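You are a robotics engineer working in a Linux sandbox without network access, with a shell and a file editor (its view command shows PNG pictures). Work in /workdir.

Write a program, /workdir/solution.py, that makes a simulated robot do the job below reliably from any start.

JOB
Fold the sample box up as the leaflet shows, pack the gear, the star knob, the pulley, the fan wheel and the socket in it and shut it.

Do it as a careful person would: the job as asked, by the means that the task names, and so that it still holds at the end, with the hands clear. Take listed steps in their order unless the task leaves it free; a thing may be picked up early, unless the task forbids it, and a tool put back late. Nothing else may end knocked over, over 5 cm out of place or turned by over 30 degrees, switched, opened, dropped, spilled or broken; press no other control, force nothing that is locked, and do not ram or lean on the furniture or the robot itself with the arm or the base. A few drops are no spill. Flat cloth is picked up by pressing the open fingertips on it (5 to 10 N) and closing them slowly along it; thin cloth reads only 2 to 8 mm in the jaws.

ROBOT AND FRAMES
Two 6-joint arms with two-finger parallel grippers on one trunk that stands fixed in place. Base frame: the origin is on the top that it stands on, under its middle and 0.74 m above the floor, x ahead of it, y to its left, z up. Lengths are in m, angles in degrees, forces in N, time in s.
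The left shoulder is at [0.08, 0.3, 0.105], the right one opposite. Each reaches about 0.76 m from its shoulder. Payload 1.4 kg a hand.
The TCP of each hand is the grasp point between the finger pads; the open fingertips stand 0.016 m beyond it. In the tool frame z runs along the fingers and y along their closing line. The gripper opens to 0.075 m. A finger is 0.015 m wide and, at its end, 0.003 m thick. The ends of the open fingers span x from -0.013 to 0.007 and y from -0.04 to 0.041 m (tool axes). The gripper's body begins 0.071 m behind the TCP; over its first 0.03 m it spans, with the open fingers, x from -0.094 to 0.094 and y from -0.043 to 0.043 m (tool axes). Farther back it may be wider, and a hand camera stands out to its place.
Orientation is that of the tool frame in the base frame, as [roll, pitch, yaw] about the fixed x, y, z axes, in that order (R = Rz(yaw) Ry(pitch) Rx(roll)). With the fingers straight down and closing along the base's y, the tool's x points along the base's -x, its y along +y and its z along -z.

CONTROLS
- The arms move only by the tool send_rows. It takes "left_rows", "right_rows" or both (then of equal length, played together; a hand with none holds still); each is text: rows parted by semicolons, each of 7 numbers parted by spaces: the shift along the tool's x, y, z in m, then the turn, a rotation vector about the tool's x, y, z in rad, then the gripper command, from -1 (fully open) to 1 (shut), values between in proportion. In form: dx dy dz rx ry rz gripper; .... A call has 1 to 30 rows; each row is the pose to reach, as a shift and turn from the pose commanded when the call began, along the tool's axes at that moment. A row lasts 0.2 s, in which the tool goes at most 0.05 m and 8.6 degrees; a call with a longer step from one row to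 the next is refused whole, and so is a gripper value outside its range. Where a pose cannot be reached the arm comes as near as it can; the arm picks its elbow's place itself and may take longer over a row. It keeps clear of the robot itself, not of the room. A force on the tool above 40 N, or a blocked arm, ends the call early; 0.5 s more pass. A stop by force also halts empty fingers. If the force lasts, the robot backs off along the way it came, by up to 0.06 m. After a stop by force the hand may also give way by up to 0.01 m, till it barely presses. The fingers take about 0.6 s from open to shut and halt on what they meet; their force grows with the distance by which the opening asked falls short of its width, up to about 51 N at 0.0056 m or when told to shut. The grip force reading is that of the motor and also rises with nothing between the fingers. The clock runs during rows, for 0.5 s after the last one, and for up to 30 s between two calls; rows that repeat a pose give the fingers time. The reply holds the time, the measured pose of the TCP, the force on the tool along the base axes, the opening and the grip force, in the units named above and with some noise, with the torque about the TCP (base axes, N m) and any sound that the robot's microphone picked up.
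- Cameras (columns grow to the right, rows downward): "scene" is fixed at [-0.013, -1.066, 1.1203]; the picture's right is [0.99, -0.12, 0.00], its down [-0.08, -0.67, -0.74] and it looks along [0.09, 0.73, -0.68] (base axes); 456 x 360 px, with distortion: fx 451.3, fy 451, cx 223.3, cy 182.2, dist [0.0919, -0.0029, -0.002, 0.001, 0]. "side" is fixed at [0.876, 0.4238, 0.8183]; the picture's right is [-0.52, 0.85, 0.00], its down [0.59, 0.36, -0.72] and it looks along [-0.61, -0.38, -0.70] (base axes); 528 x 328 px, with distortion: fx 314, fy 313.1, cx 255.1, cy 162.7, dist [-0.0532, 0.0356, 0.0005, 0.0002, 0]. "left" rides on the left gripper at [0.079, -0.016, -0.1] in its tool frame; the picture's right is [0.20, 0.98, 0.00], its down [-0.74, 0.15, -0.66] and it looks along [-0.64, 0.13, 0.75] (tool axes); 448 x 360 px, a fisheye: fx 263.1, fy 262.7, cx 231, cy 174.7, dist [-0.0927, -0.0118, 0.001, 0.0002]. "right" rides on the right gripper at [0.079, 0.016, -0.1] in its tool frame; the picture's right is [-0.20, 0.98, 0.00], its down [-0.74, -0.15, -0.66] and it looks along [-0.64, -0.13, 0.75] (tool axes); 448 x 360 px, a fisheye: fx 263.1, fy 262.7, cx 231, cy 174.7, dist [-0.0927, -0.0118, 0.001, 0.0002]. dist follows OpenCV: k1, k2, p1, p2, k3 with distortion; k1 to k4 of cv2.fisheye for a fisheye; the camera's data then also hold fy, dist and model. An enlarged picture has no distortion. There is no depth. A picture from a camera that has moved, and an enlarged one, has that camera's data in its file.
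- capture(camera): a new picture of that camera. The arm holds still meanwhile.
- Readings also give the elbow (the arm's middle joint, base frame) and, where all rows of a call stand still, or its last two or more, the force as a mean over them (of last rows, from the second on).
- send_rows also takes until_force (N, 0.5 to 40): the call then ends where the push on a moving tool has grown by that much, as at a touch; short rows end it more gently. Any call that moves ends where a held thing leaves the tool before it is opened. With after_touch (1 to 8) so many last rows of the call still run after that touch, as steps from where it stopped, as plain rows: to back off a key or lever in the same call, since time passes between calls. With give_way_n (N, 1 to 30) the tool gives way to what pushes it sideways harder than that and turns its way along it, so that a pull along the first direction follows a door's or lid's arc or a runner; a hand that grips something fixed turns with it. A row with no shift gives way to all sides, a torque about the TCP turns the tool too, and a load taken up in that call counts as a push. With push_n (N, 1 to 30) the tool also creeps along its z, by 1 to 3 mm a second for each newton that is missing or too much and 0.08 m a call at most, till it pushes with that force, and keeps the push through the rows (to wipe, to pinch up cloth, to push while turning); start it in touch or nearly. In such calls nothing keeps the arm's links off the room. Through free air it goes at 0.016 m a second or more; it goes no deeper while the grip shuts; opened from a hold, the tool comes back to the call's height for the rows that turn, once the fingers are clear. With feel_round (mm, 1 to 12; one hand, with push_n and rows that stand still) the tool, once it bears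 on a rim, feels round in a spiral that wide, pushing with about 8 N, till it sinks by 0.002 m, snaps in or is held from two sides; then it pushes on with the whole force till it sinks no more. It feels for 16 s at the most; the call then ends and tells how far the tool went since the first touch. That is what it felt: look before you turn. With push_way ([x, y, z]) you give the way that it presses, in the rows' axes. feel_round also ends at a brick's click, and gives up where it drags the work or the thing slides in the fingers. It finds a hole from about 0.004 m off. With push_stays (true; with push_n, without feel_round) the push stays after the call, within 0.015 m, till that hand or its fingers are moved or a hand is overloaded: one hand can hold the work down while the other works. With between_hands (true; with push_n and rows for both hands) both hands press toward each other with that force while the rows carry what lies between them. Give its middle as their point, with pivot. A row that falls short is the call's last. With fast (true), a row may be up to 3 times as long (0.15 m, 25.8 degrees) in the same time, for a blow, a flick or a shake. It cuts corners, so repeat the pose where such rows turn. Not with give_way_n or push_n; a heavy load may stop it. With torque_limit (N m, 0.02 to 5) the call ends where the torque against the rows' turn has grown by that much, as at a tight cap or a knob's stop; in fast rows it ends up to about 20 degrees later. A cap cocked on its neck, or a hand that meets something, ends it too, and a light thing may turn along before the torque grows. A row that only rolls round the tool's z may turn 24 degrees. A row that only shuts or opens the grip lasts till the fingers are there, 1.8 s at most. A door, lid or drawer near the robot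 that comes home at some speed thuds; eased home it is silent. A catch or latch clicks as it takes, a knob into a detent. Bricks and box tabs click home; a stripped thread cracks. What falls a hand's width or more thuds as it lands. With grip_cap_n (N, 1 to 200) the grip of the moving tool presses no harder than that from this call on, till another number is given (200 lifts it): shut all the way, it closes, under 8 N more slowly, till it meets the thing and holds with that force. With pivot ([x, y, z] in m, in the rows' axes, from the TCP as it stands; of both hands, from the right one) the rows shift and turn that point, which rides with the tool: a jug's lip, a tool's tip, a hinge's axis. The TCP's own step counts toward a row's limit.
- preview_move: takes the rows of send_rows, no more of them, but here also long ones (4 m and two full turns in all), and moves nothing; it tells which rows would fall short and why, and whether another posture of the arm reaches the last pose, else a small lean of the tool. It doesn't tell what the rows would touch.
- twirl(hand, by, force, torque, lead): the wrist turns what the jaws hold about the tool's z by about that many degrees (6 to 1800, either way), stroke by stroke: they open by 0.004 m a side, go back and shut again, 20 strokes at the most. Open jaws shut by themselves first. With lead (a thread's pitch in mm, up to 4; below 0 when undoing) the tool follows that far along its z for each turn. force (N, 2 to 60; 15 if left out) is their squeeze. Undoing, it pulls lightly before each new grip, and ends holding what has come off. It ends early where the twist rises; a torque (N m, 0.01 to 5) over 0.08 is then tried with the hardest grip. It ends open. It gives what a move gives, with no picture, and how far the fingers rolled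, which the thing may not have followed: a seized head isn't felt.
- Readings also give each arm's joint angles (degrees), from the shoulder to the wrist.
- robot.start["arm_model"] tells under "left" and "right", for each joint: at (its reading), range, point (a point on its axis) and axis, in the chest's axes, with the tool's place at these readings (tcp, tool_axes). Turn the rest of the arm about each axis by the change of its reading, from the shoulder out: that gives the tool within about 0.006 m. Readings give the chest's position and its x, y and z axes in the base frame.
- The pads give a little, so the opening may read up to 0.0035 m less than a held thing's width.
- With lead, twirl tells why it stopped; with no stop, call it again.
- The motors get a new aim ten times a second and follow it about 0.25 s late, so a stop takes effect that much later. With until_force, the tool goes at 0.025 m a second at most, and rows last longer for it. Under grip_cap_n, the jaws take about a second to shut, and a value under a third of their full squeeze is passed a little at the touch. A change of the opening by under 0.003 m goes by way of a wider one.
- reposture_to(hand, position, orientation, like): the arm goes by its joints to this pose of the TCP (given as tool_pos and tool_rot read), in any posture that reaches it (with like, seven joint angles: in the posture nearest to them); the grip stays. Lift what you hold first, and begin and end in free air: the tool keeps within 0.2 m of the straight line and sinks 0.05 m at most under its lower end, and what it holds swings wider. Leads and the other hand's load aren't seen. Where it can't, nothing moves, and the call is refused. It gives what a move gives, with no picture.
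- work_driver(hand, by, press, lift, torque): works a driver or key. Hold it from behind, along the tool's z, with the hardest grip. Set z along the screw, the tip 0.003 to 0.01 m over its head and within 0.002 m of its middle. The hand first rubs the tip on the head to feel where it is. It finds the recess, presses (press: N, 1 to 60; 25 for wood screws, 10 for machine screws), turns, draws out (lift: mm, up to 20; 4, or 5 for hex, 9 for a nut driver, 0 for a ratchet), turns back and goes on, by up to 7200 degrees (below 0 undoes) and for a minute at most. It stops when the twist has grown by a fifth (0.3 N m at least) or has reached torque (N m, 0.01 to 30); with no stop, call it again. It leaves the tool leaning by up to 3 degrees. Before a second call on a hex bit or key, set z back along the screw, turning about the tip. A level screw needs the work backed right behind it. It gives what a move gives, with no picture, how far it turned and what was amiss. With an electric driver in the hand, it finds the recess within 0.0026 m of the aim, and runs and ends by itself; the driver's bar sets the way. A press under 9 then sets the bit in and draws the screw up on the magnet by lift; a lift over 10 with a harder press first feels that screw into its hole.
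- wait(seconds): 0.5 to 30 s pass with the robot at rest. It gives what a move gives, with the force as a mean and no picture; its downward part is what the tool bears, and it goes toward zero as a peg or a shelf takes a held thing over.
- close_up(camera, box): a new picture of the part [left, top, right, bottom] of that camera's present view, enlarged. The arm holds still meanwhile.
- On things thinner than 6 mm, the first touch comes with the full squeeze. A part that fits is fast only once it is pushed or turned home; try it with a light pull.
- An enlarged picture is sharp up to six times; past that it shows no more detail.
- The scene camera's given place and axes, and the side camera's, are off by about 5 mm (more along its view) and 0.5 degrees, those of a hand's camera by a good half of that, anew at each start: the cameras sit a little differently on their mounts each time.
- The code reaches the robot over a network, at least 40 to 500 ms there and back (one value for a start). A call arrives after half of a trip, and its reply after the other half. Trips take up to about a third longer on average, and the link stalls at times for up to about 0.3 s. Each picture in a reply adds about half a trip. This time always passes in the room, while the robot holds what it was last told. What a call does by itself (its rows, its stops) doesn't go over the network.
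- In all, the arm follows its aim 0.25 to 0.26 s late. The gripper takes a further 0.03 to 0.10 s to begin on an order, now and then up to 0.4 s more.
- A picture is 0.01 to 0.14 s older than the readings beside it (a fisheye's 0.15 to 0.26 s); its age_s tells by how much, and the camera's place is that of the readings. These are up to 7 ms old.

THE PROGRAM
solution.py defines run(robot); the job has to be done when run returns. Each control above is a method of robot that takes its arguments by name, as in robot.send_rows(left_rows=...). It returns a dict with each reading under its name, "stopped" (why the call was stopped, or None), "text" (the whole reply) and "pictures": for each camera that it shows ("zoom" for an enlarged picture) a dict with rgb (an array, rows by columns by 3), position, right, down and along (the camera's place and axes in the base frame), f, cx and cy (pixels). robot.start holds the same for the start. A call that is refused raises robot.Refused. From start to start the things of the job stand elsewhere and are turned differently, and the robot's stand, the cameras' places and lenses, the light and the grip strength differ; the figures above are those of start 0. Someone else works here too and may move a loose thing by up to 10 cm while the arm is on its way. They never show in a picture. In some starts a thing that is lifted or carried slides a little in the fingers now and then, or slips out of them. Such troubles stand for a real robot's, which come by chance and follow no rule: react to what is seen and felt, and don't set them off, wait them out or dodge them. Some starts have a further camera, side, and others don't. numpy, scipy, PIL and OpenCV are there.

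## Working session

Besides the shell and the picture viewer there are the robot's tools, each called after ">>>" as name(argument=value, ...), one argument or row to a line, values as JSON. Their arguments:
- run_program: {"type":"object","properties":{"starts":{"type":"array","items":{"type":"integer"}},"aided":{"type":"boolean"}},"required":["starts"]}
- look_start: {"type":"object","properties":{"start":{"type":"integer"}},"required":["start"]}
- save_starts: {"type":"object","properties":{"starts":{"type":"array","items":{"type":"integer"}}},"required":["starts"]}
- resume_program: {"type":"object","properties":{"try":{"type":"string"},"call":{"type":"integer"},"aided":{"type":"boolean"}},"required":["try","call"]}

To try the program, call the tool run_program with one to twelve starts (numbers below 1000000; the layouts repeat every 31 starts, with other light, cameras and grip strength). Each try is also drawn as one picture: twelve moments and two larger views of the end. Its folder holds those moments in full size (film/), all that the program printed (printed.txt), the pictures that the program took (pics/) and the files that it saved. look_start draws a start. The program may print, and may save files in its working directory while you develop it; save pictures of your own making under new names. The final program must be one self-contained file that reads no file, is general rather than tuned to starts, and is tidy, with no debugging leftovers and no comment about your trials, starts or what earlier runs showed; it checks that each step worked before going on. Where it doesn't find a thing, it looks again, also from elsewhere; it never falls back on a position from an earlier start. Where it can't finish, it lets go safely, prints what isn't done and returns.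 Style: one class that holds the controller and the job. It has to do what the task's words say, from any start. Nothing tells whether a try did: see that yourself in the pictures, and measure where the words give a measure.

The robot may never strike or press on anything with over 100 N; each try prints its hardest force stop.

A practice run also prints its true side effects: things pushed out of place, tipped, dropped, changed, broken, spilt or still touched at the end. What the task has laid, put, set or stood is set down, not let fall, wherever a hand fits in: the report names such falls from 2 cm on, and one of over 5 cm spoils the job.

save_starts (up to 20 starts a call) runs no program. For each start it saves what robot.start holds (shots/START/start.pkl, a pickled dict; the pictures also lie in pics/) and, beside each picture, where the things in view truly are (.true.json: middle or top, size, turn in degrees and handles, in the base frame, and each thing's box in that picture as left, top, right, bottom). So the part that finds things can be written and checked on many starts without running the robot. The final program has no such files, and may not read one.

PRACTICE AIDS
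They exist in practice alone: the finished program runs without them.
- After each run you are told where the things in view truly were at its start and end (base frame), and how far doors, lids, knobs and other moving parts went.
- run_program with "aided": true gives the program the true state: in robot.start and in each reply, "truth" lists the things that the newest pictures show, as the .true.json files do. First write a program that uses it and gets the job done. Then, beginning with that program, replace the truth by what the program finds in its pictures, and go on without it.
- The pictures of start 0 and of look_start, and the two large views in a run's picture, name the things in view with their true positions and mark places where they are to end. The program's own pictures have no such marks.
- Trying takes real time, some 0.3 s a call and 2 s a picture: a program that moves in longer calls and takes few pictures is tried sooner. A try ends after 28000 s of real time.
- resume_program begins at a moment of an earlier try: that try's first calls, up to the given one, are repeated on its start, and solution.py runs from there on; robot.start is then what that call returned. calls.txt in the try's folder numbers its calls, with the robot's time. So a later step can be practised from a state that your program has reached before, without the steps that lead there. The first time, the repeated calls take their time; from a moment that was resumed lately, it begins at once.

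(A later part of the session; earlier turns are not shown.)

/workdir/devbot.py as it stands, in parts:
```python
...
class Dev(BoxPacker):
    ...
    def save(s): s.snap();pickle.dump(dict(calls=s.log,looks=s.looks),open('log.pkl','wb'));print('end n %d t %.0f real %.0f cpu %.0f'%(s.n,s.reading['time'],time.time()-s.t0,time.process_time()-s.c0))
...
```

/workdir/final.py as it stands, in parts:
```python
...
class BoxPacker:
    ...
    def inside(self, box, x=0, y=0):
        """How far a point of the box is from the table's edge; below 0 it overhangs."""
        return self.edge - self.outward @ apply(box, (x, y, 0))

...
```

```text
truly, at the start (base frame, m): sample box middle [0.263, 0.068, 0.002], turned 36.0 degrees; gear middle [0.454, 0.228, 0.017], turned 24.0 degrees; sample box inside top [0.262, 0.07, 0.003], turned 36.0 degrees; star knob middle [0.527, 0.26, 0.017], turned 24.0 degrees; pulley middle [0.423, 0.299, 0.017], turned 24.0 degrees; fan wheel middle [0.496, 0.331, 0.017], turned 24.0 degrees; socket middle [0.391, 0.371, 0.017], turned 24.0 degrees; sample board middle [0.462, 0.31, 0.004], turned 24.0 degrees; sample box right back ear middle [0.295, 0.212, 0.002], turned to 0.0 degrees (shut 90.0, open 0.0); sample box right lid wing middle [0.23, 0.285, 0.002], turned to 0.0 degrees (shut 90.0, open 0.0); sample box right side middle [0.352, 0.132, 0.002], turned to 0.0 degrees (shut 90.0, open 0.0); sample box back wall middle [0.206, 0.149, 0.002], turned to -0.0 degrees (shut 90.0, open 0.0); sample box inner wall middle [0.351, -0.054, 0.002], turned to 0.0 degrees (shut 90.0, open 0.0); sample box right front ear middle [0.411, 0.049, 0.002], turned to -0.0 degrees (shut 90.0, open 0.0); sample box lid middle [0.151, 0.225,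 0.002], turned to 0.0 degrees (shut 90.0, open 0.0); sample box wall top middle [0.336, -0.034, 0.002], turned to -0.0 degrees (shut 90.0, open 0.0)
truly, at the end (base frame, m): sample box middle [0.309, -0.018, 0.002], turned -1.0 degrees; pulley middle [0.262, -0.047, 0.012], turned 29.0 degrees; fan wheel middle [0.354, -0.049, 0.012], turned 32.0 degrees; socket middle [0.309, -0.017, 0.012], turned 27.0 degrees; sample board middle [0.462, 0.31, 0.004], turned 24.0 degrees; sample box back wall middle [0.311, 0.06, 0.024], turned to 87.3 degrees (shut 90.0, open 0.0); sample box right back ear middle [0.372, 0.054, 0.024], turned to 89.4 degrees (shut 90.0, open 0.0); sample box left back ear middle [0.249, 0.057, 0.024], turned to 89.3 degrees (shut 90.0, open 0.0); sample box lid middle [0.309, -0.011, 0.045], turned to 93.7 degrees (shut 90.0, open 0.0); sample box right lid wing middle [0.39, -0.015, 0.028], turned to 93.3 degrees (shut 90.0, open 0.0); sample box left lid wing middle [0.227, -0.012, 0.028], turned to 91.3 degrees (shut 90.0, open 0.0); sample box right side middle [0.396, -0.02, 0.024], turned to 89.6 degrees (shut 90.0, open 0.0); sample box left side middle [0.222, -0.016, 0.024], turned to 89.3 degrees (shut 90.0, open 0.0)
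truly, parts that move: sample box right back ear turns from 90 (shut) to 0 (open) degrees: 0 at the start, -22.9 to 155.7 on the way, 89.4 at the end; sample box right lid wing turns from 90 (shut) to 0 (open) degrees: 0 at the start, 0 to 164 on the way, 93.3 at the end; sample box right side turns from 90 (shut) to 0 (open) degrees: 0 at the start, 0 to 144.2 on the way, 89.6 at the end; sample box back wall turns from 90 (shut) to 0 (open) degrees: -0 at the start, -0.6 to 91.5 on the way, 87.3 at the end; sample box inner wall turns from 90 (shut) to 0 (open) degrees: 0 at the start, 0 to 107 on the way, 88.7 at the end; sample box right front ear turns from 90 (shut) to 0 (open) degrees: -0 at the start, -22.9 to 145.8 on the way, 89.6 at the end; sample box lid turns from 90 (shut) to 0 (open) degrees: 0 at the start, -0.3 to 93.7 on the way, 93.7 at the end; sample box wall top turns from 90 (shut) to 0 (open) degrees: -0 at the start, -0 to 102.9 on the way, 90.4 at the end
Trying again to lift the left lid wing: the left arm was stopped: out of reach.

start 465347: the program ran to its end; ended at 871 s after 572 calls; force stops 0; side effects: none; picture: runs/062_start465347/film.png
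truly, at the start (base frame, m): sample box middle [0.257, 0.06, 0.002], turned 75.0 degrees; gear middle [0.517, 0.348, 0.017], turned -143.0 degrees; sample box inside top [0.255, 0.06, 0.003], turned 75.0 degrees; star knob middle [0.453, 0.3, 0.017], turned -143.0 degrees; pulley middle [0.564, 0.286, 0.017], turned -143.0 degrees; fan wheel middle [0.5, 0.238, 0.017], turned -143.0 degrees; socket middle [0.611, 0.224, 0.017], turned -143.0 degrees; sample board middle [0.528, 0.267, 0.004], turned -143.0 degrees; sample box right front ear middle [0.383, 0.139, 0.002], turned to -0.0 degrees (shut 90.0, open 0.0); sample box right side middle [0.285, 0.165, 0.002], turned to 0.0 degrees (shut 90.0, open 0.0); sample box right back ear middle [0.189, 0.19, 0.002], turned to 0.0 degrees (shut 90.0, open 0.0); sample box left front ear middle [0.328, -0.071, 0.002], turned to -0.0 degrees (shut 90.0, open 0.0); sample box front wall middle [0.353, 0.035, 0.002], turned to -0.0 degrees (shut 90.0, open 0.0); sample box wall top middle [0.378, 0.028, 0.002], turned to 0.0 degrees (shut 90.0, open 0.0); sample box inner wall middle [0.403, 0.022, 0.002], turned to 0.0 degrees (shut 90.0, open 0.0); sample box left side middle [0.229, -0.046, 0.002], turned to 0.0 degrees (shut 90.0, open 0.0)
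truly, at the end (base frame, m): sample box middle [0.311, -0.021, 0.002], turned 0.0 degrees; gear middle [0.264, 0.012, 0.012], turned -144.0 degrees; sample box inside top [0.311, -0.02, 0.003], turned 0.0 degrees; star knob middle [0.36, 0.012, 0.012], turned -127.0 degrees; pulley middle [0.267, -0.052, 0.012], turned -141.0 degrees; fan wheel middle [0.36, -0.054, 0.012], turned -141.0 degrees; socket middle [0.311, -0.019, 0.012], turned -166.0 degrees; sample board middle [0.528, 0.267, 0.004], turned -143.0 degrees; sample box back wall middle [0.311, 0.056, 0.024], turned to 87.2 degrees (shut 90.0, open 0.0); sample box right back ear middle [0.372, 0.052, 0.024], turned to 89.4 degrees (shut 90.0, open 0.0); sample box left back ear middle [0.25, 0.052, 0.024], turned to 89.3 degrees (shut 90.0, open 0.0); sample box lid middle [0.311, -0.014, 0.046], turned to 93.4 degrees (shut 90.0, open 0.0); sample box right lid wing middle [0.392, -0.017, 0.029], turned to 91.7 degrees (shut 90.0, open 0.0); sample box left lid wing middle [0.229, -0.017, 0.029], turned to 91.4 degrees (shut 90.0, open 0.0); sample box right side middle [0.397, -0.022, 0.024], turned to 89.7 degrees (shut 90.0, open 0.0); sample box left side middle [0.224, -0.021, 0.024], turned to 89.3 degrees (shut 90.0, open 0.0)
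truly, parts that move: sample box right front ear turns from 90 (shut) to 0 (open) degrees: -0 at the start, -16.6 to 150 on the way, 89.6 at the end; sample box right side turns from 90 (shut) to 0 (open) degrees: 0 at the start, 0 to 141.9 on the way, 89.7 at the end; sample box right back ear turns from 90 (shut) to 0 (open) degrees: 0 at the start, -16.6 to 155.4 on the way, 89.4 at the end; sample box left front ear turns from 90 (shut) to 0 (open) degrees: -0 at the start, -14.1 to 136.5 on the way, 89.6 at the end; sample box front wall turns from 90 (shut) to 0 (open) degrees: -0 at the start, -0 to 90.8 on the way, 89.3 at the end; sample box wall top turns from 90 (shut) to 0 (open) degrees: 0 at the start, 0 to 99.5 on the way, 89.9 at the end; sample box inner wall turns from 90 (shut) to 0 (open) degrees: 0 at the start, 0 to 111.2 on the way, 89.2 at the end; sample box left side turns from 90 (shut) to 0 (open) degrees: 0 at the start, 0 to 141.2 on the way, 89.3 at the end

start 77601: the program ran to its end; ended at 1010 s after 583 calls; force stops 0; side effects: none; picture: runs/062_start77601/film.png
truly, at the start (base frame, m): sample box middle [0.253, 0.089, 0.002], turned 38.0 degrees; gear middle [0.448, 0.423, 0.017], turned -145.0 degrees; sample box inside top [0.252, 0.09, 0.003], turned 38.0 degrees; star knob middle [0.382, 0.378, 0.017], turned -145.0 degrees; pulley middle [0.492, 0.359, 0.017], turned -145.0 degrees; fan wheel middle [0.427, 0.313, 0.017], turned -145.0 degrees; socket middle [0.537, 0.294, 0.017], turned -145.0 degrees; sample board middle [0.456, 0.341, 0.004], turned -145.0 degrees; sample box right back ear middle [0.278, 0.234, 0.002], turned to 0.0 degrees (shut 90.0, open 0.0); sample box right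 side middle [0.339, 0.156, 0.002], turned to 0.0 degrees (shut 90.0, open 0.0); sample box right lid wing middle [0.21, 0.304, 0.002], turned to 0.0 degrees (shut 90.0, open 0.0); sample box right front ear middle [0.401, 0.076, 0.002], turned to -0.0 degrees (shut 90.0, open 0.0); sample box back wall middle [0.192, 0.167, 0.002], turned to -0.0 degrees (shut 90.0, open 0.0); sample box lid middle [0.134, 0.241, 0.002], turned to 0.0 degrees (shut 90.0, open 0.0); sample box inner wall middle [0.346, -0.03, 0.002], turned to 0.0 degrees (shut 90.0, open 0.0); sample box left front ear middle [0.23, -0.058, 0.002], turned to -0.0 degrees (shut 90.0, open 0.0)
truly, at the end (base frame, m): sample box middle [0.309, -0.018, 0.002], turned 0.0 degrees; gear middle [0.261, 0.016, 0.012], turned -154.0 degrees; star knob middle [0.355, 0.015, 0.012], turned -151.0 degrees; pulley middle [0.261, -0.047, 0.012], turned 171.0 degrees; fan wheel middle [0.357, -0.048, 0.012], turned -140.0 degrees; socket middle [0.31, -0.015, 0.012], turned 178.0 degrees; sample board middle [0.456, 0.341, 0.004], turned -145.0 degrees; sample box back wall middle [0.309, 0.06, 0.024], turned to 87.3 degrees (shut 90.0, open 0.0); sample box right back ear middle [0.37, 0.055, 0.024], turned to 89.3 degrees (shut 90.0, open 0.0); sample box left back ear middle [0.248, 0.056, 0.024], turned to 89.4 degrees (shut 90.0, open 0.0); sample box lid middle [0.309, -0.011, 0.045], turned to 93.6 degrees (shut 90.0, open 0.0); sample box right lid wing middle [0.39, -0.014, 0.028], turned to 93.9 degrees (shut 90.0, open 0.0); sample box left lid wing middle [0.227, -0.013, 0.028], turned to 91.7 degrees (shut 90.0, open 0.0); sample box right side middle [0.396, -0.018, 0.024], turned to 89.3 degrees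 (shut 90.0, open 0.0); sample box left side middle [0.222, -0.017, 0.024], turned to 89.6 degrees (shut 90.0, open 0.0)
truly, parts that move: sample box right back ear turns from 90 (shut) to 0 (open) degrees: 0 at the start, -12.9 to 154.1 on the way, 89.3 at the end; sample box right side turns from 90 (shut) to 0 (open) degrees: 0 at the start, 0 to 140.6 on the way, 89.3 at the end; sample box right lid wing turns from 90 (shut) to 0 (open) degrees: 0 at the start, 0 to 164.1 on the way, 93.9 at the end; sample box right front ear turns from 90 (shut) to 0 (open) degrees: -0 at the start, -12.9 to 146 on the way, 89.6 at the end; sample box back wall turns from 90 (shut) to 0 (open) degrees: -0 at the start, -0.2 to 90.6 on the way, 87.3 at the end; sample box lid turns from 90 (shut) to 0 (open) degrees: 0 at the start, -0.3 to 93.6 on the way, 93.6 at the end; sample box inner wall turns from 90 (shut) to 0 (open) degrees: 0 at the start, 0 to 108.1 on the way, 87.8 at the end; sample box left front ear turns from 90 (shut) to 0 (open) degrees: -0 at the start, -17.4 to 139.3 on the way, 89.6 at the end

start 651041: the program ran to its end; ended at 1179 s after 607 calls; force stops 0; side effects: none; picture: runs/062_start651041/film.png
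truly, at the start (base frame, m): sample box middle [0.25, 0.068, 0.002], turned 23.0 degrees; gear middle [0.368, 0.469, 0.017], turned -129.0 degrees; sample box inside top [0.25, 0.07, 0.003], turned 23.0 degrees; star knob middle [0.317, 0.407, 0.017], turned -129.0 degrees; pulley middle [0.428, 0.42, 0.017], turned -129.0 degrees; fan wheel middle [0.377, 0.358, 0.017], turned -129.0 degrees; socket middle [0.488, 0.371, 0.017], turned -129.0 degrees; sample board middle [0.398, 0.393, 0.004], turned -129.0 degrees; sample box right back ear middle [0.313, 0.202, 0.002], turned to 0.0 degrees (shut 90.0, open 0.0); sample box right lid wing middle [0.266, 0.288, 0.002], turned to 0.0 degrees (shut 90.0, open 0.0); sample box right side middle [0.351, 0.111, 0.002], turned to 0.0 degrees (shut 90.0, open 0.0); sample box lid middle [0.176, 0.247, 0.002], turned to 0.0 degrees (shut 90.0, open 0.0); sample box back wall middle [0.212, 0.16, 0.002], turned to -0.0 degrees (shut 90.0, open 0.0); sample box inner wall middle [0.309, -0.07, 0.002], turned to 0.0 degrees (shut 90.0, open 0.0); sample box lid flap middle [0.141, 0.329, 0.002], turned to 0.0 degrees (shut 90.0, open 0.0); sample box wall top middle [0.299, -0.047, 0.002], turned to -0.0 degrees (shut 90.0, open 0.0)
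truly, at the end (base frame, m): sample box middle [0.308, -0.02, 0.002], turned 1.0 degrees; pulley middle [0.264, -0.051, 0.012], turned -129.0 degrees; socket middle [0.308, -0.021, 0.012], turned -89.0 degrees; sample board middle [0.398, 0.393, 0.004], turned -129.0 degrees; sample box back wall middle [0.307, 0.057, 0.024], turned to 87.3 degrees (shut 90.0, open 0.0); sample box right back ear middle [0.368, 0.054, 0.024], turned to 89.4 degrees (shut 90.0, open 0.0); sample box left back ear middle [0.246, 0.052, 0.024], turned to 89.4 degrees (shut 90.0, open 0.0); sample box lid middle [0.308, -0.013, 0.044], turned to 94.4 degrees (shut 90.0, open 0.0); sample box right lid wing middle [0.389, -0.015, 0.027], turned to 91.7 degrees (shut 90.0, open 0.0); sample box right side middle [0.395, -0.019, 0.024], turned to 89.5 degrees (shut 90.0, open 0.0); sample box left lid wing middle [0.227, -0.017, 0.027], turned to 92.8 degrees (shut 90.0, open 0.0); sample box left side middle [0.221, -0.021, 0.024], turned to 89.5 degrees (shut 90.0, open 0.0); sample box left front ear middle [0.251, -0.094, 0.024], turned to 89.6 degrees (shut 90.0, open 0.0)
truly, parts that move: sample box right back ear turns from 90 (shut) to 0 (open) degrees: 0 at the start, -21.4 to 152.2 on the way, 89.4 at the end; sample box right lid wing turns from 90 (shut) to 0 (open) degrees: 0 at the start, 0 to 158.4 on the way, 91.7 at the end; sample box right side turns from 90 (shut) to 0 (open) degrees: 0 at the start, 0 to 143.7 on the way, 89.5 at the end; sample box lid turns from 90 (shut) to 0 (open) degrees: 0 at the start, -0.3 to 94.4 on the way, 94.4 at the end; sample box back wall turns from 90 (shut) to 0 (open) degrees: -0 at the start, -0.6 to 90.7 on the way, 87.3 at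 the end; sample box inner wall turns from 90 (shut) to 0 (open) degrees: 0 at the start, 0 to 107.8 on the way, 88.2 at the end; sample box lid flap turns from 90 (shut) to 0 (open) degrees: 0 at the start, 0 to 100.4 on the way, 85.2 at the end; sample box wall top turns from 90 (shut) to 0 (open) degrees: -0 at the start, -0 to 98.9 on the way, 90.9 at the end

start 10334: the program ran to its end; ended at 985 s after 601 calls; force stops 0; side effects: none; picture: runs/062_start10334/film.png
truly, at the start (base frame, m): sample box middle [0.218, 0.056, 0.002], turned 37.0 degrees; gear middle [0.438, 0.294, 0.017], turned 19.0 degrees; sample box inside top [0.217, 0.058, 0.003], turned 37.0 degrees; star knob middle [0.513, 0.321, 0.017], turned 19.0 degrees; pulley middle [0.412, 0.368, 0.017], turned 19.0 degrees; fan wheel middle [0.488, 0.394, 0.017], turned 19.0 degrees; socket middle [0.386, 0.441, 0.017], turned 19.0 degrees; sample board middle [0.452, 0.375, 0.004], turned 19.0 degrees; sample box right back ear middle [0.246, 0.2, 0.002], turned to 0.0 degrees (shut 90.0, open 0.0); sample box right side middle [0.306, 0.122, 0.002], turned to 0.0 degrees (shut 90.0, open 0.0); sample box right lid wing middle [0.18, 0.273, 0.002], turned to 0.0 degrees (shut 90.0, open 0.0); sample box inner wall middle [0.308, -0.064, 0.002], turned to 0.0 degrees (shut 90.0, open 0.0); sample box right front ear middle [0.366, 0.04, 0.002], turned to -0.0 degrees (shut 90.0, open 0.0); sample box wall top middle [0.293, -0.044, 0.002], turned to -0.0 degrees (shut 90.0, open 0.0); sample box back wall middle [0.159, 0.136, 0.002], turned to -0.0 degrees (shut 90.0, open 0.0); sample box left front ear middle [0.192, -0.09, 0.002], turned to -0.0 degrees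 (shut 90.0, open 0.0)
truly, at the end (base frame, m): sample box middle [0.308, -0.019, 0.002], turned 0.0 degrees; gear middle [0.26, 0.013, 0.012], turned 17.0 degrees; sample box inside top [0.308, -0.017, 0.003], turned 0.0 degrees; star knob middle [0.355, 0.012, 0.012], turned 9.0 degrees; pulley middle [0.262, -0.048, 0.012], turned -15.0 degrees; fan wheel middle [0.355, -0.05, 0.012], turned 28.0 degrees; socket middle [0.31, -0.019, 0.012], turned -1.0 degrees; sample board middle [0.452, 0.375, 0.004], turned 19.0 degrees; sample box back wall middle [0.309, 0.059, 0.024], turned to 87.3 degrees (shut 90.0, open 0.0); sample box right back ear middle [0.37, 0.054, 0.024], turned to 89.4 degrees (shut 90.0, open 0.0); sample box left back ear middle [0.248, 0.055, 0.024], turned to 89.4 degrees (shut 90.0, open 0.0); sample box lid middle [0.308, -0.012, 0.045], turned to 93.8 degrees (shut 90.0, open 0.0); sample box right lid wing middle [0.388, -0.015, 0.028], turned to 97.0 degrees (shut 90.0, open 0.0); sample box left lid wing middle [0.227, -0.014, 0.028], turned to 92.8 degrees (shut 90.0, open 0.0); sample box right side middle [0.395, -0.019, 0.024], turned to 89.8 degrees (shut 90.0, open 0.0); sample box left side middle [0.222, -0.018, 0.024], turned to 89.3 degrees (shut 90.0, open 0.0)
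truly, parts that move: sample box right back ear turns from 90 (shut) to 0 (open) degrees: 0 at the start, -29 to 152.2 on the way, 89.4 at the end; sample box right side turns from 90 (shut) to 0 (open) degrees: 0 at the start, 0 to 146.9 on the way, 89.8 at the end; sample box right lid wing turns from 90 (shut) to 0 (open) degrees: 0 at the start, 0 to 169.2 on the way, 97 at the end; sample box inner wall turns from 90 (shut) to 0 (open) degrees: 0 at the start, 0 to 109.9 on the way, 89 at the end; sample box right front ear turns from 90 (shut) to 0 (open) degrees: -0 at the start, -29.1 to 143.9 on the way, 89.6 at the end; sample box wall top turns from 90 (shut) to 0 (open) degrees: -0 at the start, -0 to 98.7 on the way, 90.1 at the end; sample box back wall turns from 90 (shut) to 0 (open) degrees: -0 at the start, -0.2 to 91.4 on the way, 87.3 at the end; sample box left front ear turns from 90 (shut) to 0 (open) degrees: -0 at the start, -19 to 135.1 on the way, 89.6 at the end

start 839400: the program ran to its end; ended at 993 s after 641 calls; force stops 1, the hardest at 40 N; side effects: none; picture: runs/062_start839400/film.png
truly, at the start (base frame, m): sample box middle [0.231, 0.062, 0.002], turned 43.0 degrees; gear middle [0.478, 0.371, 0.017], turned -117.0 degrees; sample box inside top [0.23, 0.064, 0.003], turned 43.0 degrees; star knob middle [0.442, 0.299, 0.017], turned -117.0 degrees; pulley middle [0.548, 0.335, 0.017], turned -117.0 degrees; fan wheel middle [0.511, 0.264, 0.017], turned -117.0 degrees; socket middle [0.617, 0.299, 0.017], turned -117.0 degrees; sample board middle [0.524, 0.302, 0.004], turned -117.0 degrees; sample box right back ear middle [0.243, 0.209, 0.002], turned to 0.0 degrees (shut 90.0,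 open 0.0); sample box right side middle [0.311, 0.137, 0.002], turned to 0.0 degrees (shut 90.0, open 0.0); sample box right lid wing middle [0.169, 0.273, 0.002], turned to 0.0 degrees (shut 90.0, open 0.0); sample box right front ear middle [0.381, 0.063, 0.002], turned to -0.0 degrees (shut 90.0, open 0.0); sample box inner wall middle [0.335, -0.047, 0.002], turned to 0.0 degrees (shut 90.0, open 0.0); sample box left front ear middle [0.222, -0.086, 0.002], turned to -0.0 degrees (shut 90.0, open 0.0); sample box wall top middle [0.317, -0.029, 0.002], turned to -0.0 degrees (shut 90.0, open 0.0); sample box back wall middle [0.163, 0.135, 0.002], turned to -0.0 degrees (shut 90.0, open 0.0)
truly, at the end (base frame, m): sample box middle [0.311, -0.02, 0.002], turned 0.0 degrees; gear middle [0.265, 0.013, 0.012], turned -113.0 degrees; sample box inside top [0.311, -0.019, 0.003], turned 0.0 degrees; star knob middle [0.359, 0.013, 0.012], turned -113.0 degrees; pulley middle [0.268, -0.05, 0.012], turned -123.0 degrees; fan wheel middle [0.36, -0.05, 0.012], turned -112.0 degrees; socket middle [0.316, -0.016, 0.012], turned -75.0 degrees; sample board middle [0.524, 0.302, 0.004], turned -117.0 degrees; sample box back wall middle [0.311, 0.057, 0.024], turned to 87.3 degrees (shut 90.0, open 0.0); sample box right back ear middle [0.372, 0.054, 0.024], turned to 89.4 degrees (shut 90.0, open 0.0); sample box left back ear middle [0.249, 0.053, 0.024], turned to 89.3 degrees (shut 90.0, open 0.0); sample box lid middle [0.311, -0.013, 0.045], turned to 93.7 degrees (shut 90.0, open 0.0); sample box right lid wing middle [0.393, -0.015, 0.028], turned to 90.3 degrees (shut 90.0, open 0.0); sample box right side middle [0.398, -0.02, 0.024], turned to 90.1 degrees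 (shut 90.0, open 0.0); sample box left lid wing middle [0.229, -0.016, 0.028], turned to 90.4 degrees (shut 90.0, open 0.0); sample box left side middle [0.224, -0.021, 0.024], turned to 89.3 degrees (shut 90.0, open 0.0)
truly, parts that move: sample box right back ear turns from 90 (shut) to 0 (open) degrees: 0 at the start, -16.4 to 154.3 on the way, 89.4 at the end; sample box right side turns from 90 (shut) to 0 (open) degrees: 0 at the start, 0 to 141.9 on the way, 90.1 at the end; sample box right lid wing turns from 90 (shut) to 0 (open) degrees: 0 at the start, 0 to 160.1 on the way, 90.3 at the end; sample box right front ear turns from 90 (shut) to 0 (open) degrees: -0 at the start, -16.5 to 147.5 on the way, 89.6 at the end; sample box inner wall turns from 90 (shut) to 0 (open) degrees: 0 at the start, 0 to 109.3 on the way, 89.4 at the end; sample box left front ear turns from 90 (shut) to 0 (open) degrees: -0 at the start, -15.9 to 139.3 on the way, 89.6 at the end; sample box wall top turns from 90 (shut) to 0 (open) degrees: -0 at the start, -0.1 to 98.6 on the way, 89.7 at the end; sample box back wall turns from 90 (shut) to 0 (open) degrees: -0 at the start, -0.3 to 90.6 on the way, 87.3 at the end
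Trying again to lift the left lid wing: the left arm was stopped: stopped in row 1 (left hand): the force on the tool passed its limit at 40 N (the readings are from after the stop); the commanded pose is now the measured one.

start 382711: the program ran to its end; ended at 1132 s after 613 calls; force stops 0; side effects: none; picture: runs/062_start382711/film.png
truly, at the start (base frame, m): sample box middle [0.225, 0.017, 0.002], turned 64.0 degrees; gear middle [0.56, 0.23, 0.017], turned 137.0 degrees; sample box inside top [0.223, 0.018, 0.003], turned 64.0 degrees; star knob middle [0.502, 0.285, 0.017], turned 137.0 degrees; pulley middle [0.506, 0.174, 0.017], turned 137.0 degrees; fan wheel middle [0.448, 0.229, 0.017], turned 137.0 degrees; socket middle [0.453, 0.117, 0.017], turned 137.0 degrees; sample board middle [0.481, 0.205, 0.004], turned 137.0 degrees; sample box left front ear middle [0.269, -0.126, 0.002], turned to -0.0 degrees (shut 90.0, open 0.0); sample box right side middle [0.272, 0.115, 0.002], turned to 0.0 degrees (shut 90.0, open 0.0); sample box right front ear middle [0.364, 0.07, 0.002], turned to -0.0 degrees (shut 90.0, open 0.0); sample box inner wall middle [0.36, -0.049, 0.002], turned to 0.0 degrees (shut 90.0, open 0.0); sample box right back ear middle [0.184, 0.158, 0.002], turned to 0.0 degrees (shut 90.0, open 0.0); sample box wall top middle [0.337, -0.038, 0.002], turned to 0.0 degrees (shut 90.0, open 0.0); sample box front wall middle [0.314, -0.027, 0.002], turned to -0.0 degrees (shut 90.0, open 0.0); sample box left side middle [0.177, -0.081, 0.002], turned to 0.0 degrees (shut 90.0, open 0.0)
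truly, at the end (base frame, m): sample box middle [0.313, -0.02, 0.002], turned 0.0 degrees; gear middle [0.266, 0.015, 0.012], turned 135.0 degrees; sample box inside top [0.313, -0.018, 0.003], turned 0.0 degrees; star knob middle [0.36, 0.013, 0.012], turned 130.0 degrees; pulley middle [0.267, -0.05, 0.012], turned 111.0 degrees; fan wheel middle [0.36, -0.05, 0.012], turned 149.0 degrees; socket middle [0.314, -0.016, 0.012], turned 135.0 degrees; sample board middle [0.48, 0.206, 0.004], turned 136.0 degrees; sample box back wall middle [0.313, 0.058, 0.024], turned to 87.3 degrees (shut 90.0, open 0.0); sample box right back ear middle [0.374, 0.054, 0.024], turned to 89.3 degrees (shut 90.0, open 0.0); sample box left back ear middle [0.251, 0.054, 0.024], turned to 89.4 degrees (shut 90.0, open 0.0); sample box lid middle [0.313, -0.013, 0.046], turned to 93.5 degrees (shut 90.0, open 0.0); sample box right lid wing middle [0.394, -0.015, 0.028], turned to 91.5 degrees (shut 90.0, open 0.0); sample box left lid wing middle [0.232, -0.015, 0.029], turned to 94.8 degrees (shut 90.0, open 0.0); sample box right side middle [0.4, -0.02, 0.024], turned to 89.3 degrees (shut 90.0, open 0.0); sample box left side middle [0.226, -0.02, 0.024], turned to 89.5 degrees (shut 90.0, open 0.0)
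truly, parts that move: sample box left front ear turns from 90 (shut) to 0 (open) degrees: -0 at the start, -19 to 135.1 on the way, 89.6 at the end; sample box right side turns from 90 (shut) to 0 (open) degrees: 0 at the start, 0 to 142 on the way, 89.3 at the end; sample box right front ear turns from 90 (shut) to 0 (open) degrees: -0 at the start, -17 to 144.3 on the way, 89.6 at the end; sample box inner wall turns from 90 (shut) to 0 (open) degrees: 0 at the start, 0 to 108.6 on the way, 88.9 at the end; sample box right back ear turns from 90 (shut) to 0 (open) degrees: 0 at the start, -17 to 151.9 on the way, 89.3 at the end; sample box wall top turns from 90 (shut) to 0 (open) degrees: 0 at the start, 0 to 102.3 on the way, 90.2 at the end; sample box front wall turns from 90 (shut) to 0 (open) degrees: -0 at the start, -0 to 91.8 on the way, 89.3 at the end; sample box left side turns from 90 (shut) to 0 (open) degrees: 0 at the start, 0 to 142.8 on the way, 89.5 at the end

start 563633: the program ran to its end; ended at 991 s after 580 calls; force stops 0; side effects: none; picture: runs/062_start563633/film.png
truly, at the start (base frame, m): sample box middle [0.248, 0.058, 0.002], turned 24.0 degrees; gear middle [0.548, 0.373, 0.017], turned 134.0 degrees; sample box inside top [0.248, 0.06, 0.003], turned 24.0 degrees; star knob middle [0.492, 0.43, 0.017], turned 134.0 degrees; pulley middle [0.492, 0.318, 0.017], turned 134.0 degrees; fan wheel middle [0.436, 0.375, 0.017], turned 134.0 degrees; socket middle [0.436, 0.264, 0.017], turned 134.0 degrees; sample box lid flap middle [0.132, 0.316, 0.002], turned to 0.0 degrees (shut 90.0, open 0.0); sample box inner wall middle [0.31, -0.079, 0.002], turned to 0.0 degrees (shut 90.0, open 0.0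); sample box wall top middle [0.3, -0.056, 0.002], turned to -0.0 degrees (shut 90.0, open 0.0); sample box right lid wing middle [0.258, 0.278, 0.002], turned to 0.0 degrees (shut 90.0, open 0.0); sample box front wall middle [0.289, -0.032, 0.002], turned to -0.0 degrees (shut 90.0, open 0.0); sample box lid middle [0.169, 0.234, 0.002], turned to 0.0 degrees (shut 90.0, open 0.0); sample box left front ear middle [0.191, -0.079, 0.002], turned to -0.0 degrees (shut 90.0, open 0.0); sample box right front ear middle [0.389, 0.01, 0.002], turned to -0.0 degrees (shut 90.0, open 0.0); sample box left lid wing middle [0.077, 0.196, 0.002], turned to 0.0 degrees (shut 90.0, open 0.0)
truly, at the end (base frame, m): sample box middle [0.305, -0.02, 0.002], turned -1.0 degrees; gear middle [0.256, 0.013, 0.012], turned 132.0 degrees; sample box inside top [0.305, -0.019, 0.003], turned -1.0 degrees; star knob middle [0.351, 0.013, 0.012], turned 138.0 degrees; pulley middle [0.259, -0.047, 0.012], turned 131.0 degrees; fan wheel middle [0.349, -0.049, 0.012], turned 137.0 degrees; socket middle [0.306, -0.02, 0.012], turned 119.0 degrees; sample board middle [0.468, 0.35, 0.004], turned 134.0 degrees; sample box back wall middle [0.307, 0.057, 0.024], turned to 87.3 degrees (shut 90.0, open 0.0); sample box right back ear middle [0.368, 0.052, 0.024], turned to 89.4 degrees (shut 90.0, open 0.0); sample box left back ear middle [0.245, 0.054, 0.024], turned to 89.4 degrees (shut 90.0, open 0.0); sample box lid middle [0.306, -0.013, 0.045], turned to 94.2 degrees (shut 90.0, open 0.0); sample box right lid wing middle [0.385, -0.017, 0.028], turned to 98.3 degrees (shut 90.0, open 0.0); sample box left lid wing middle [0.225, -0.014, 0.027], turned to 94.7 degrees (shut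 90.0, open 0.0); sample box right side middle [0.392, -0.022, 0.024], turned to 89.4 degrees (shut 90.0, open 0.0); sample box left side middle [0.219, -0.019, 0.024], turned to 89.4 degrees (shut 90.0, open 0.0)
truly, parts that move: sample box lid flap turns from 90 (shut) to 0 (open) degrees: 0 at the start, 0 to 100.4 on the way, 85.4 at the end; sample box inner wall turns from 90 (shut) to 0 (open) degrees: 0 at the start, 0 to 109.7 on the way, 88.9 at the end; sample box wall top turns from 90 (shut) to 0 (open) degrees: -0 at the start, -0 to 101.3 on the way, 90.2 at the end; sample box right lid wing turns from 90 (shut) to 0 (open) degrees: 0 at the start, 0 to 172 on the way, 98.3 at the end; sample box front wall turns from 90 (shut) to 0 (open) degrees: -0 at the start, -0.1 to 91.8 on the way, 89.3 at the end; sample box lid turns from 90 (shut) to 0 (open) degrees: 0 at the start, -0.6 to 94.2 on the way, 94.2 at the end; sample box left front ear turns from 90 (shut) to 0 (open) degrees: -0 at the start, -18.9 to 139.1 on the way, 89.6 at the end; sample box right front ear turns from 90 (shut) to 0 (open) degrees: -0 at the start, -19.4 to 144 on the way, 89.6 at the end

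start 930368: the program ran to its end; ended at 932 s after 633 calls; force stops 0; side effects: none; picture: runs/062_start930368/film.png
truly, at the start (base frame, m): sample box middle [0.213, 0.012, 0.002], turned 50.0 degrees; gear middle [0.501, 0.287, 0.017], turned 131.0 degrees; sample box inside top [0.212, 0.013, 0.003], turned 50.0 degrees; star knob middle [0.449, 0.347, 0.017], turned 131.0 degrees; pulley middle [0.443, 0.235, 0.017], turned 131.0 degrees; fan wheel middle [0.39, 0.296, 0.017], turned 131.0 degrees; socket middle [0.384, 0.184, 0.017], turned 131.0 degrees; sample board middle [0.421, 0.269, 0.004], turned 131.0 degrees; sample box inner wall middle [0.328, -0.086, 0.002], turned to 0.0 degrees (shut 90.0, open 0.0); sample box right side middle [0.284, 0.095, 0.002], turned to 0.0 degrees (shut 90.0, open 0.0); sample box right back ear middle [0.208, 0.158, 0.002], turned to 0.0 degrees (shut 90.0, open 0.0); sample box left front ear middle [0.221, -0.137, 0.002], turned to -0.0 degrees (shut 90.0, open 0.0); sample box wall top middle [0.309, -0.069, 0.002], turned to -0.0 degrees (shut 90.0, open 0.0); sample box front wall middle [0.289, -0.053, 0.002], turned to -0.0 degrees (shut 90.0, open 0.0); sample box right front ear middle [0.361, 0.029, 0.002], turned to -0.0 degrees (shut 90.0, open 0.0); sample box right lid wing middle [0.127, 0.214, 0.002], turned to 0.0 degrees (shut 90.0, open 0.0)
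truly, at the end (base frame, m): sample box middle [0.306, -0.019, 0.002], turned 0.0 degrees; gear middle [0.262, 0.013, 0.012], turned 9.0 degrees; star knob middle [0.35, 0.011, 0.012], turned 73.0 degrees; pulley middle [0.259, -0.05, 0.012], turned 84.0 degrees; socket middle [0.308, -0.018, 0.012], turned 90.0 degrees; sample board middle [0.418, 0.266, 0.004], turned 131.0 degrees; sample box back wall middle [0.305, 0.058, 0.024], turned to 87.2 degrees (shut 90.0, open 0.0); sample box left back ear middle [0.244, 0.054, 0.024], turned to 89.3 degrees (shut 90.0, open 0.0); sample box lid middle [0.305, -0.012, 0.046], turned to 93.5 degrees (shut 90.0, open 0.0); sample box right lid wing middle [0.387, -0.014, 0.028], turned to 91.0 degrees (shut 90.0, open 0.0); sample box right side middle [0.392, -0.019, 0.024], turned to 89.4 degrees (shut 90.0, open 0.0); sample box left lid wing middle [0.225, -0.016, 0.029], turned to 94.6 degrees (shut 90.0, open 0.0); sample box left side middle [0.219, -0.02, 0.024], turned to 89.3 degrees (shut 90.0, open 0.0)
truly, parts that move: sample box inner wall turns from 90 (shut) to 0 (open) degrees: 0 at the start, 0 to 110 on the way, 89.5 at the end; sample box right side turns from 90 (shut) to 0 (open) degrees: 0 at the start, 0 to 141.3 on the way, 89.4 at the end; sample box right back ear turns from 90 (shut) to 0 (open) degrees: 0 at the start, -14.2 to 157.8 on the way, 89.4 at the end; sample box left front ear turns from 90 (shut) to 0 (open) degrees: -0 at the start, -14.6 to 136.7 on the way, 89.6 at the end; sample box wall top turns from 90 (shut) to 0 (open) degrees: -0 at the start, -0 to 102.6 on the way, 89.6 at the end; sample box front wall turns from 90 (shut) to 0 (open) degrees: -0 at the start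, -0 to 91.9 on the way, 89.3 at the end; sample box right front ear turns from 90 (shut) to 0 (open) degrees: -0 at the start, -14.2 to 143.5 on the way, 89.6 at the end; sample box right lid wing turns from 90 (shut) to 0 (open) degrees: 0 at the start, -0.1 to 160.1 on the way, 91 at the end
```

```bash
cd /workdir; cmp solution.py final_v8.py && echo same; for d in runs/062_*; do echo "$d: $(cat $d/printed.txt | cut -c1-150)"; done; ls runs/062_start651041 runs/062_start651041/film; ls runs/062_start651041/pics | tail -60 | tr '\n' ' '; tail -5 runs/062_start651041/calls.txt | cut -c1-200
```

```text
same
runs/062_start10334: 
runs/062_start124061: 
runs/062_start217403: Trying again to fold the right front ear: no posture was found for the arms.
runs/062_start307122: Trying again to lift the left lid wing: the left arm was stopped: out of reach.
runs/062_start37296: 
runs/062_start382711: 
runs/062_start465347: 
runs/062_start563633: 
runs/062_start651041: 
runs/062_start77601: 
runs/062_start839400: Trying again to lift the left lid wing: the left arm was stopped: stopped in row 1 (left hand): the force on the tool passed its limit at 40 N (the re
runs/062_start930368: 
runs/062_start651041:
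calls.txt
film
film.png
pics
printed.txt
solution.py

runs/062_start651041/film:
00_0s.png
01_42s.png
02_85s.png
03_130s.png
04_193s.png
05_270s.png
06_392s.png
07_546s.png
08_739s.png
09_868s.png
10_1020s.png
11_1179s.png
600_zoom.json 600_zoom.png 601_left.json 601_left.png 605_left.json 605_left.png 606_zoom.json 606_zoom.png 607_zoom.json 607_zoom.png 608_left.json 608_left.png 611_zoom.json 611_zoom.png 612_zoom.json 612_zoom.png 613_right.json 613_right.png 616_zoom.json 616_zoom.png 617_zoom.json 617_zoom.png 618_left.json 618_left.png 627_zoom.json 627_zoom.png 628_zoom.json 628_zoom.png 629_right.json 629_right.png 635_zoom.json 635_zoom.png 636_zoom.json 636_zoom.png 638_zoom.json 638_zoom.png 639_zoom.json 639_zoom.png 641_zoom.json 641_zoom.png 642_zoom.json 642_zoom.png 644_zoom.json 644_zoom.png 645_zoom.json 645_zoom.png 648_zoom.json 648_zoom.png 649_zoom.json 649_zoom.png 650_right.json 650_right.png 655_zoom.json 655_zoom.png 656_zoom.json 656_zoom.png 657_left.json 657_left.png 658_right.json 658_right.png 603 1168.9 s close_up
604 1169.5 s capture
605 1170.2 s capture
606 1174.7 s send_rows
607 1178.5 s send_rows
```

View /workdir/runs/062_start651041/film.png

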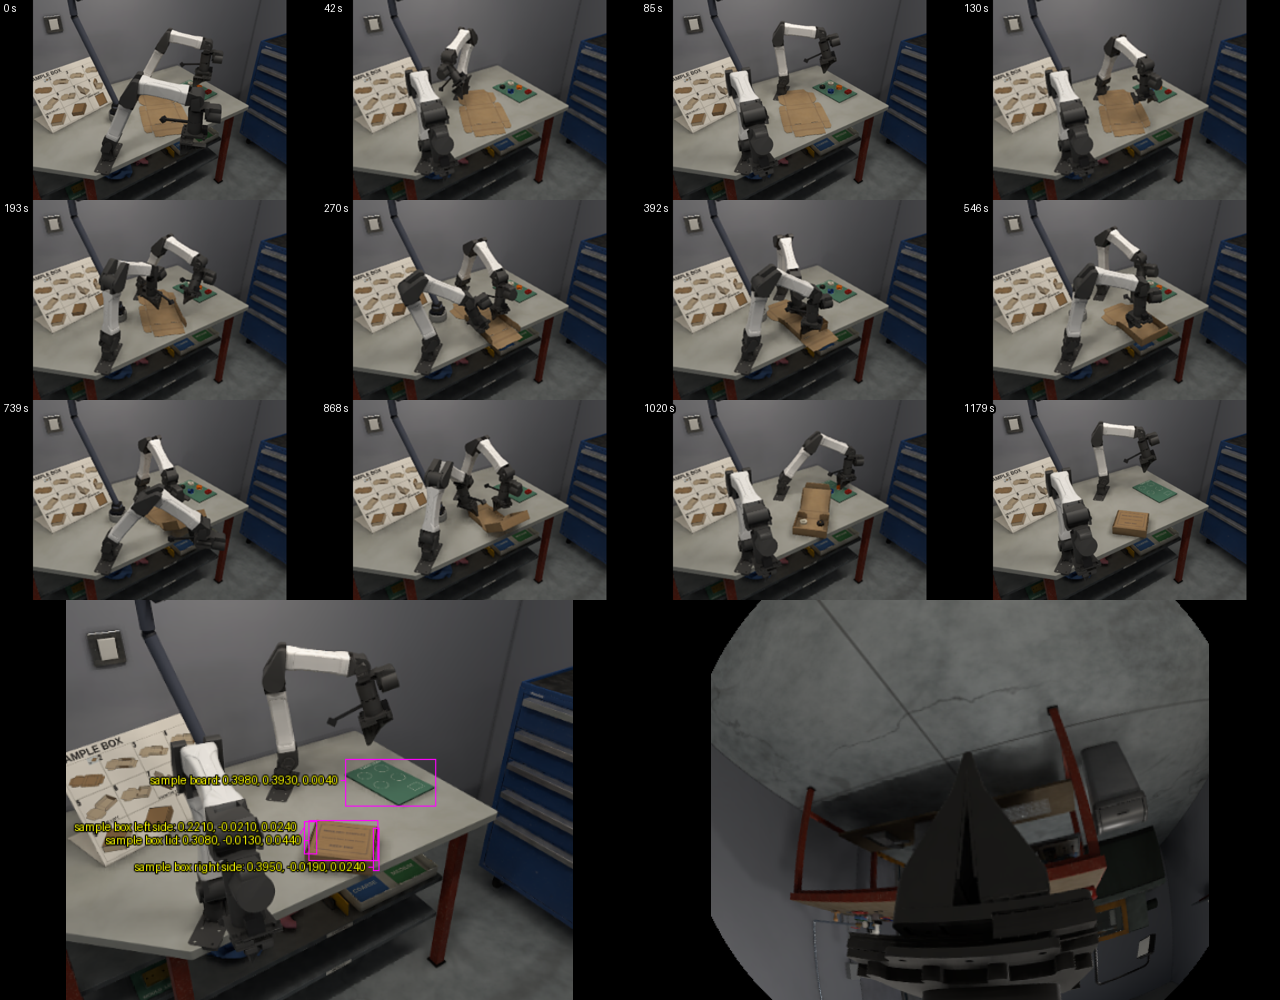

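```bash
cd /workdir; cat > t77.py <<'E'
import glob,re,numpy as np
from PIL import Image,ImageDraw
A=Image.new('RGB',(4*400,3*320));B=Image.new('RGB',(4*400,3*320))
for k,d in enumerate(sorted(glob.glob('runs/062_*'))):
    P=sorted(glob.glob(d+'/pics/*.png'),key=lambda p:int(p.split('/')[-1].split('_')[0]))
    names=[p.split('_')[-1][:-4] for p in P];ns=[int(p.split('/')[-1].split('_')[0]) for p in P]
    # the last lone hand picture followed directly by a look is the check after the last set-down
    idx=[i for i in range(1,len(P)-1) if names[i] in('left','right') and ns[i]-ns[i-1]>1 and ns[i+1]==ns[i]+1 and names[i+1]=='zoom']
    i=idx[-1];im=Image.open(P[i]).convert('RGB').resize((400,320));ImageDraw.Draw(im).text((4,4),d[9:]+' '+str(ns[i]),fill='yellow');A.paste(im,(k%4*400,k//4*320))
    j=[i for i in range(len(P)) if names[i]=='zoom' and ns[i]-ns[i-1]>1][-1]
    im=Image.open(P[j]).convert('RGB').resize((400,320));ImageDraw.Draw(im).text((4,4),d[9:]+' '+str(ns[j]),fill='yellow');B.paste(im,(k%4*400,k//4*320))
A.save('/tmp/inside.png');B.save('/tmp/shut.png')
E
python3 t77.py
```

```text
(no output)
```

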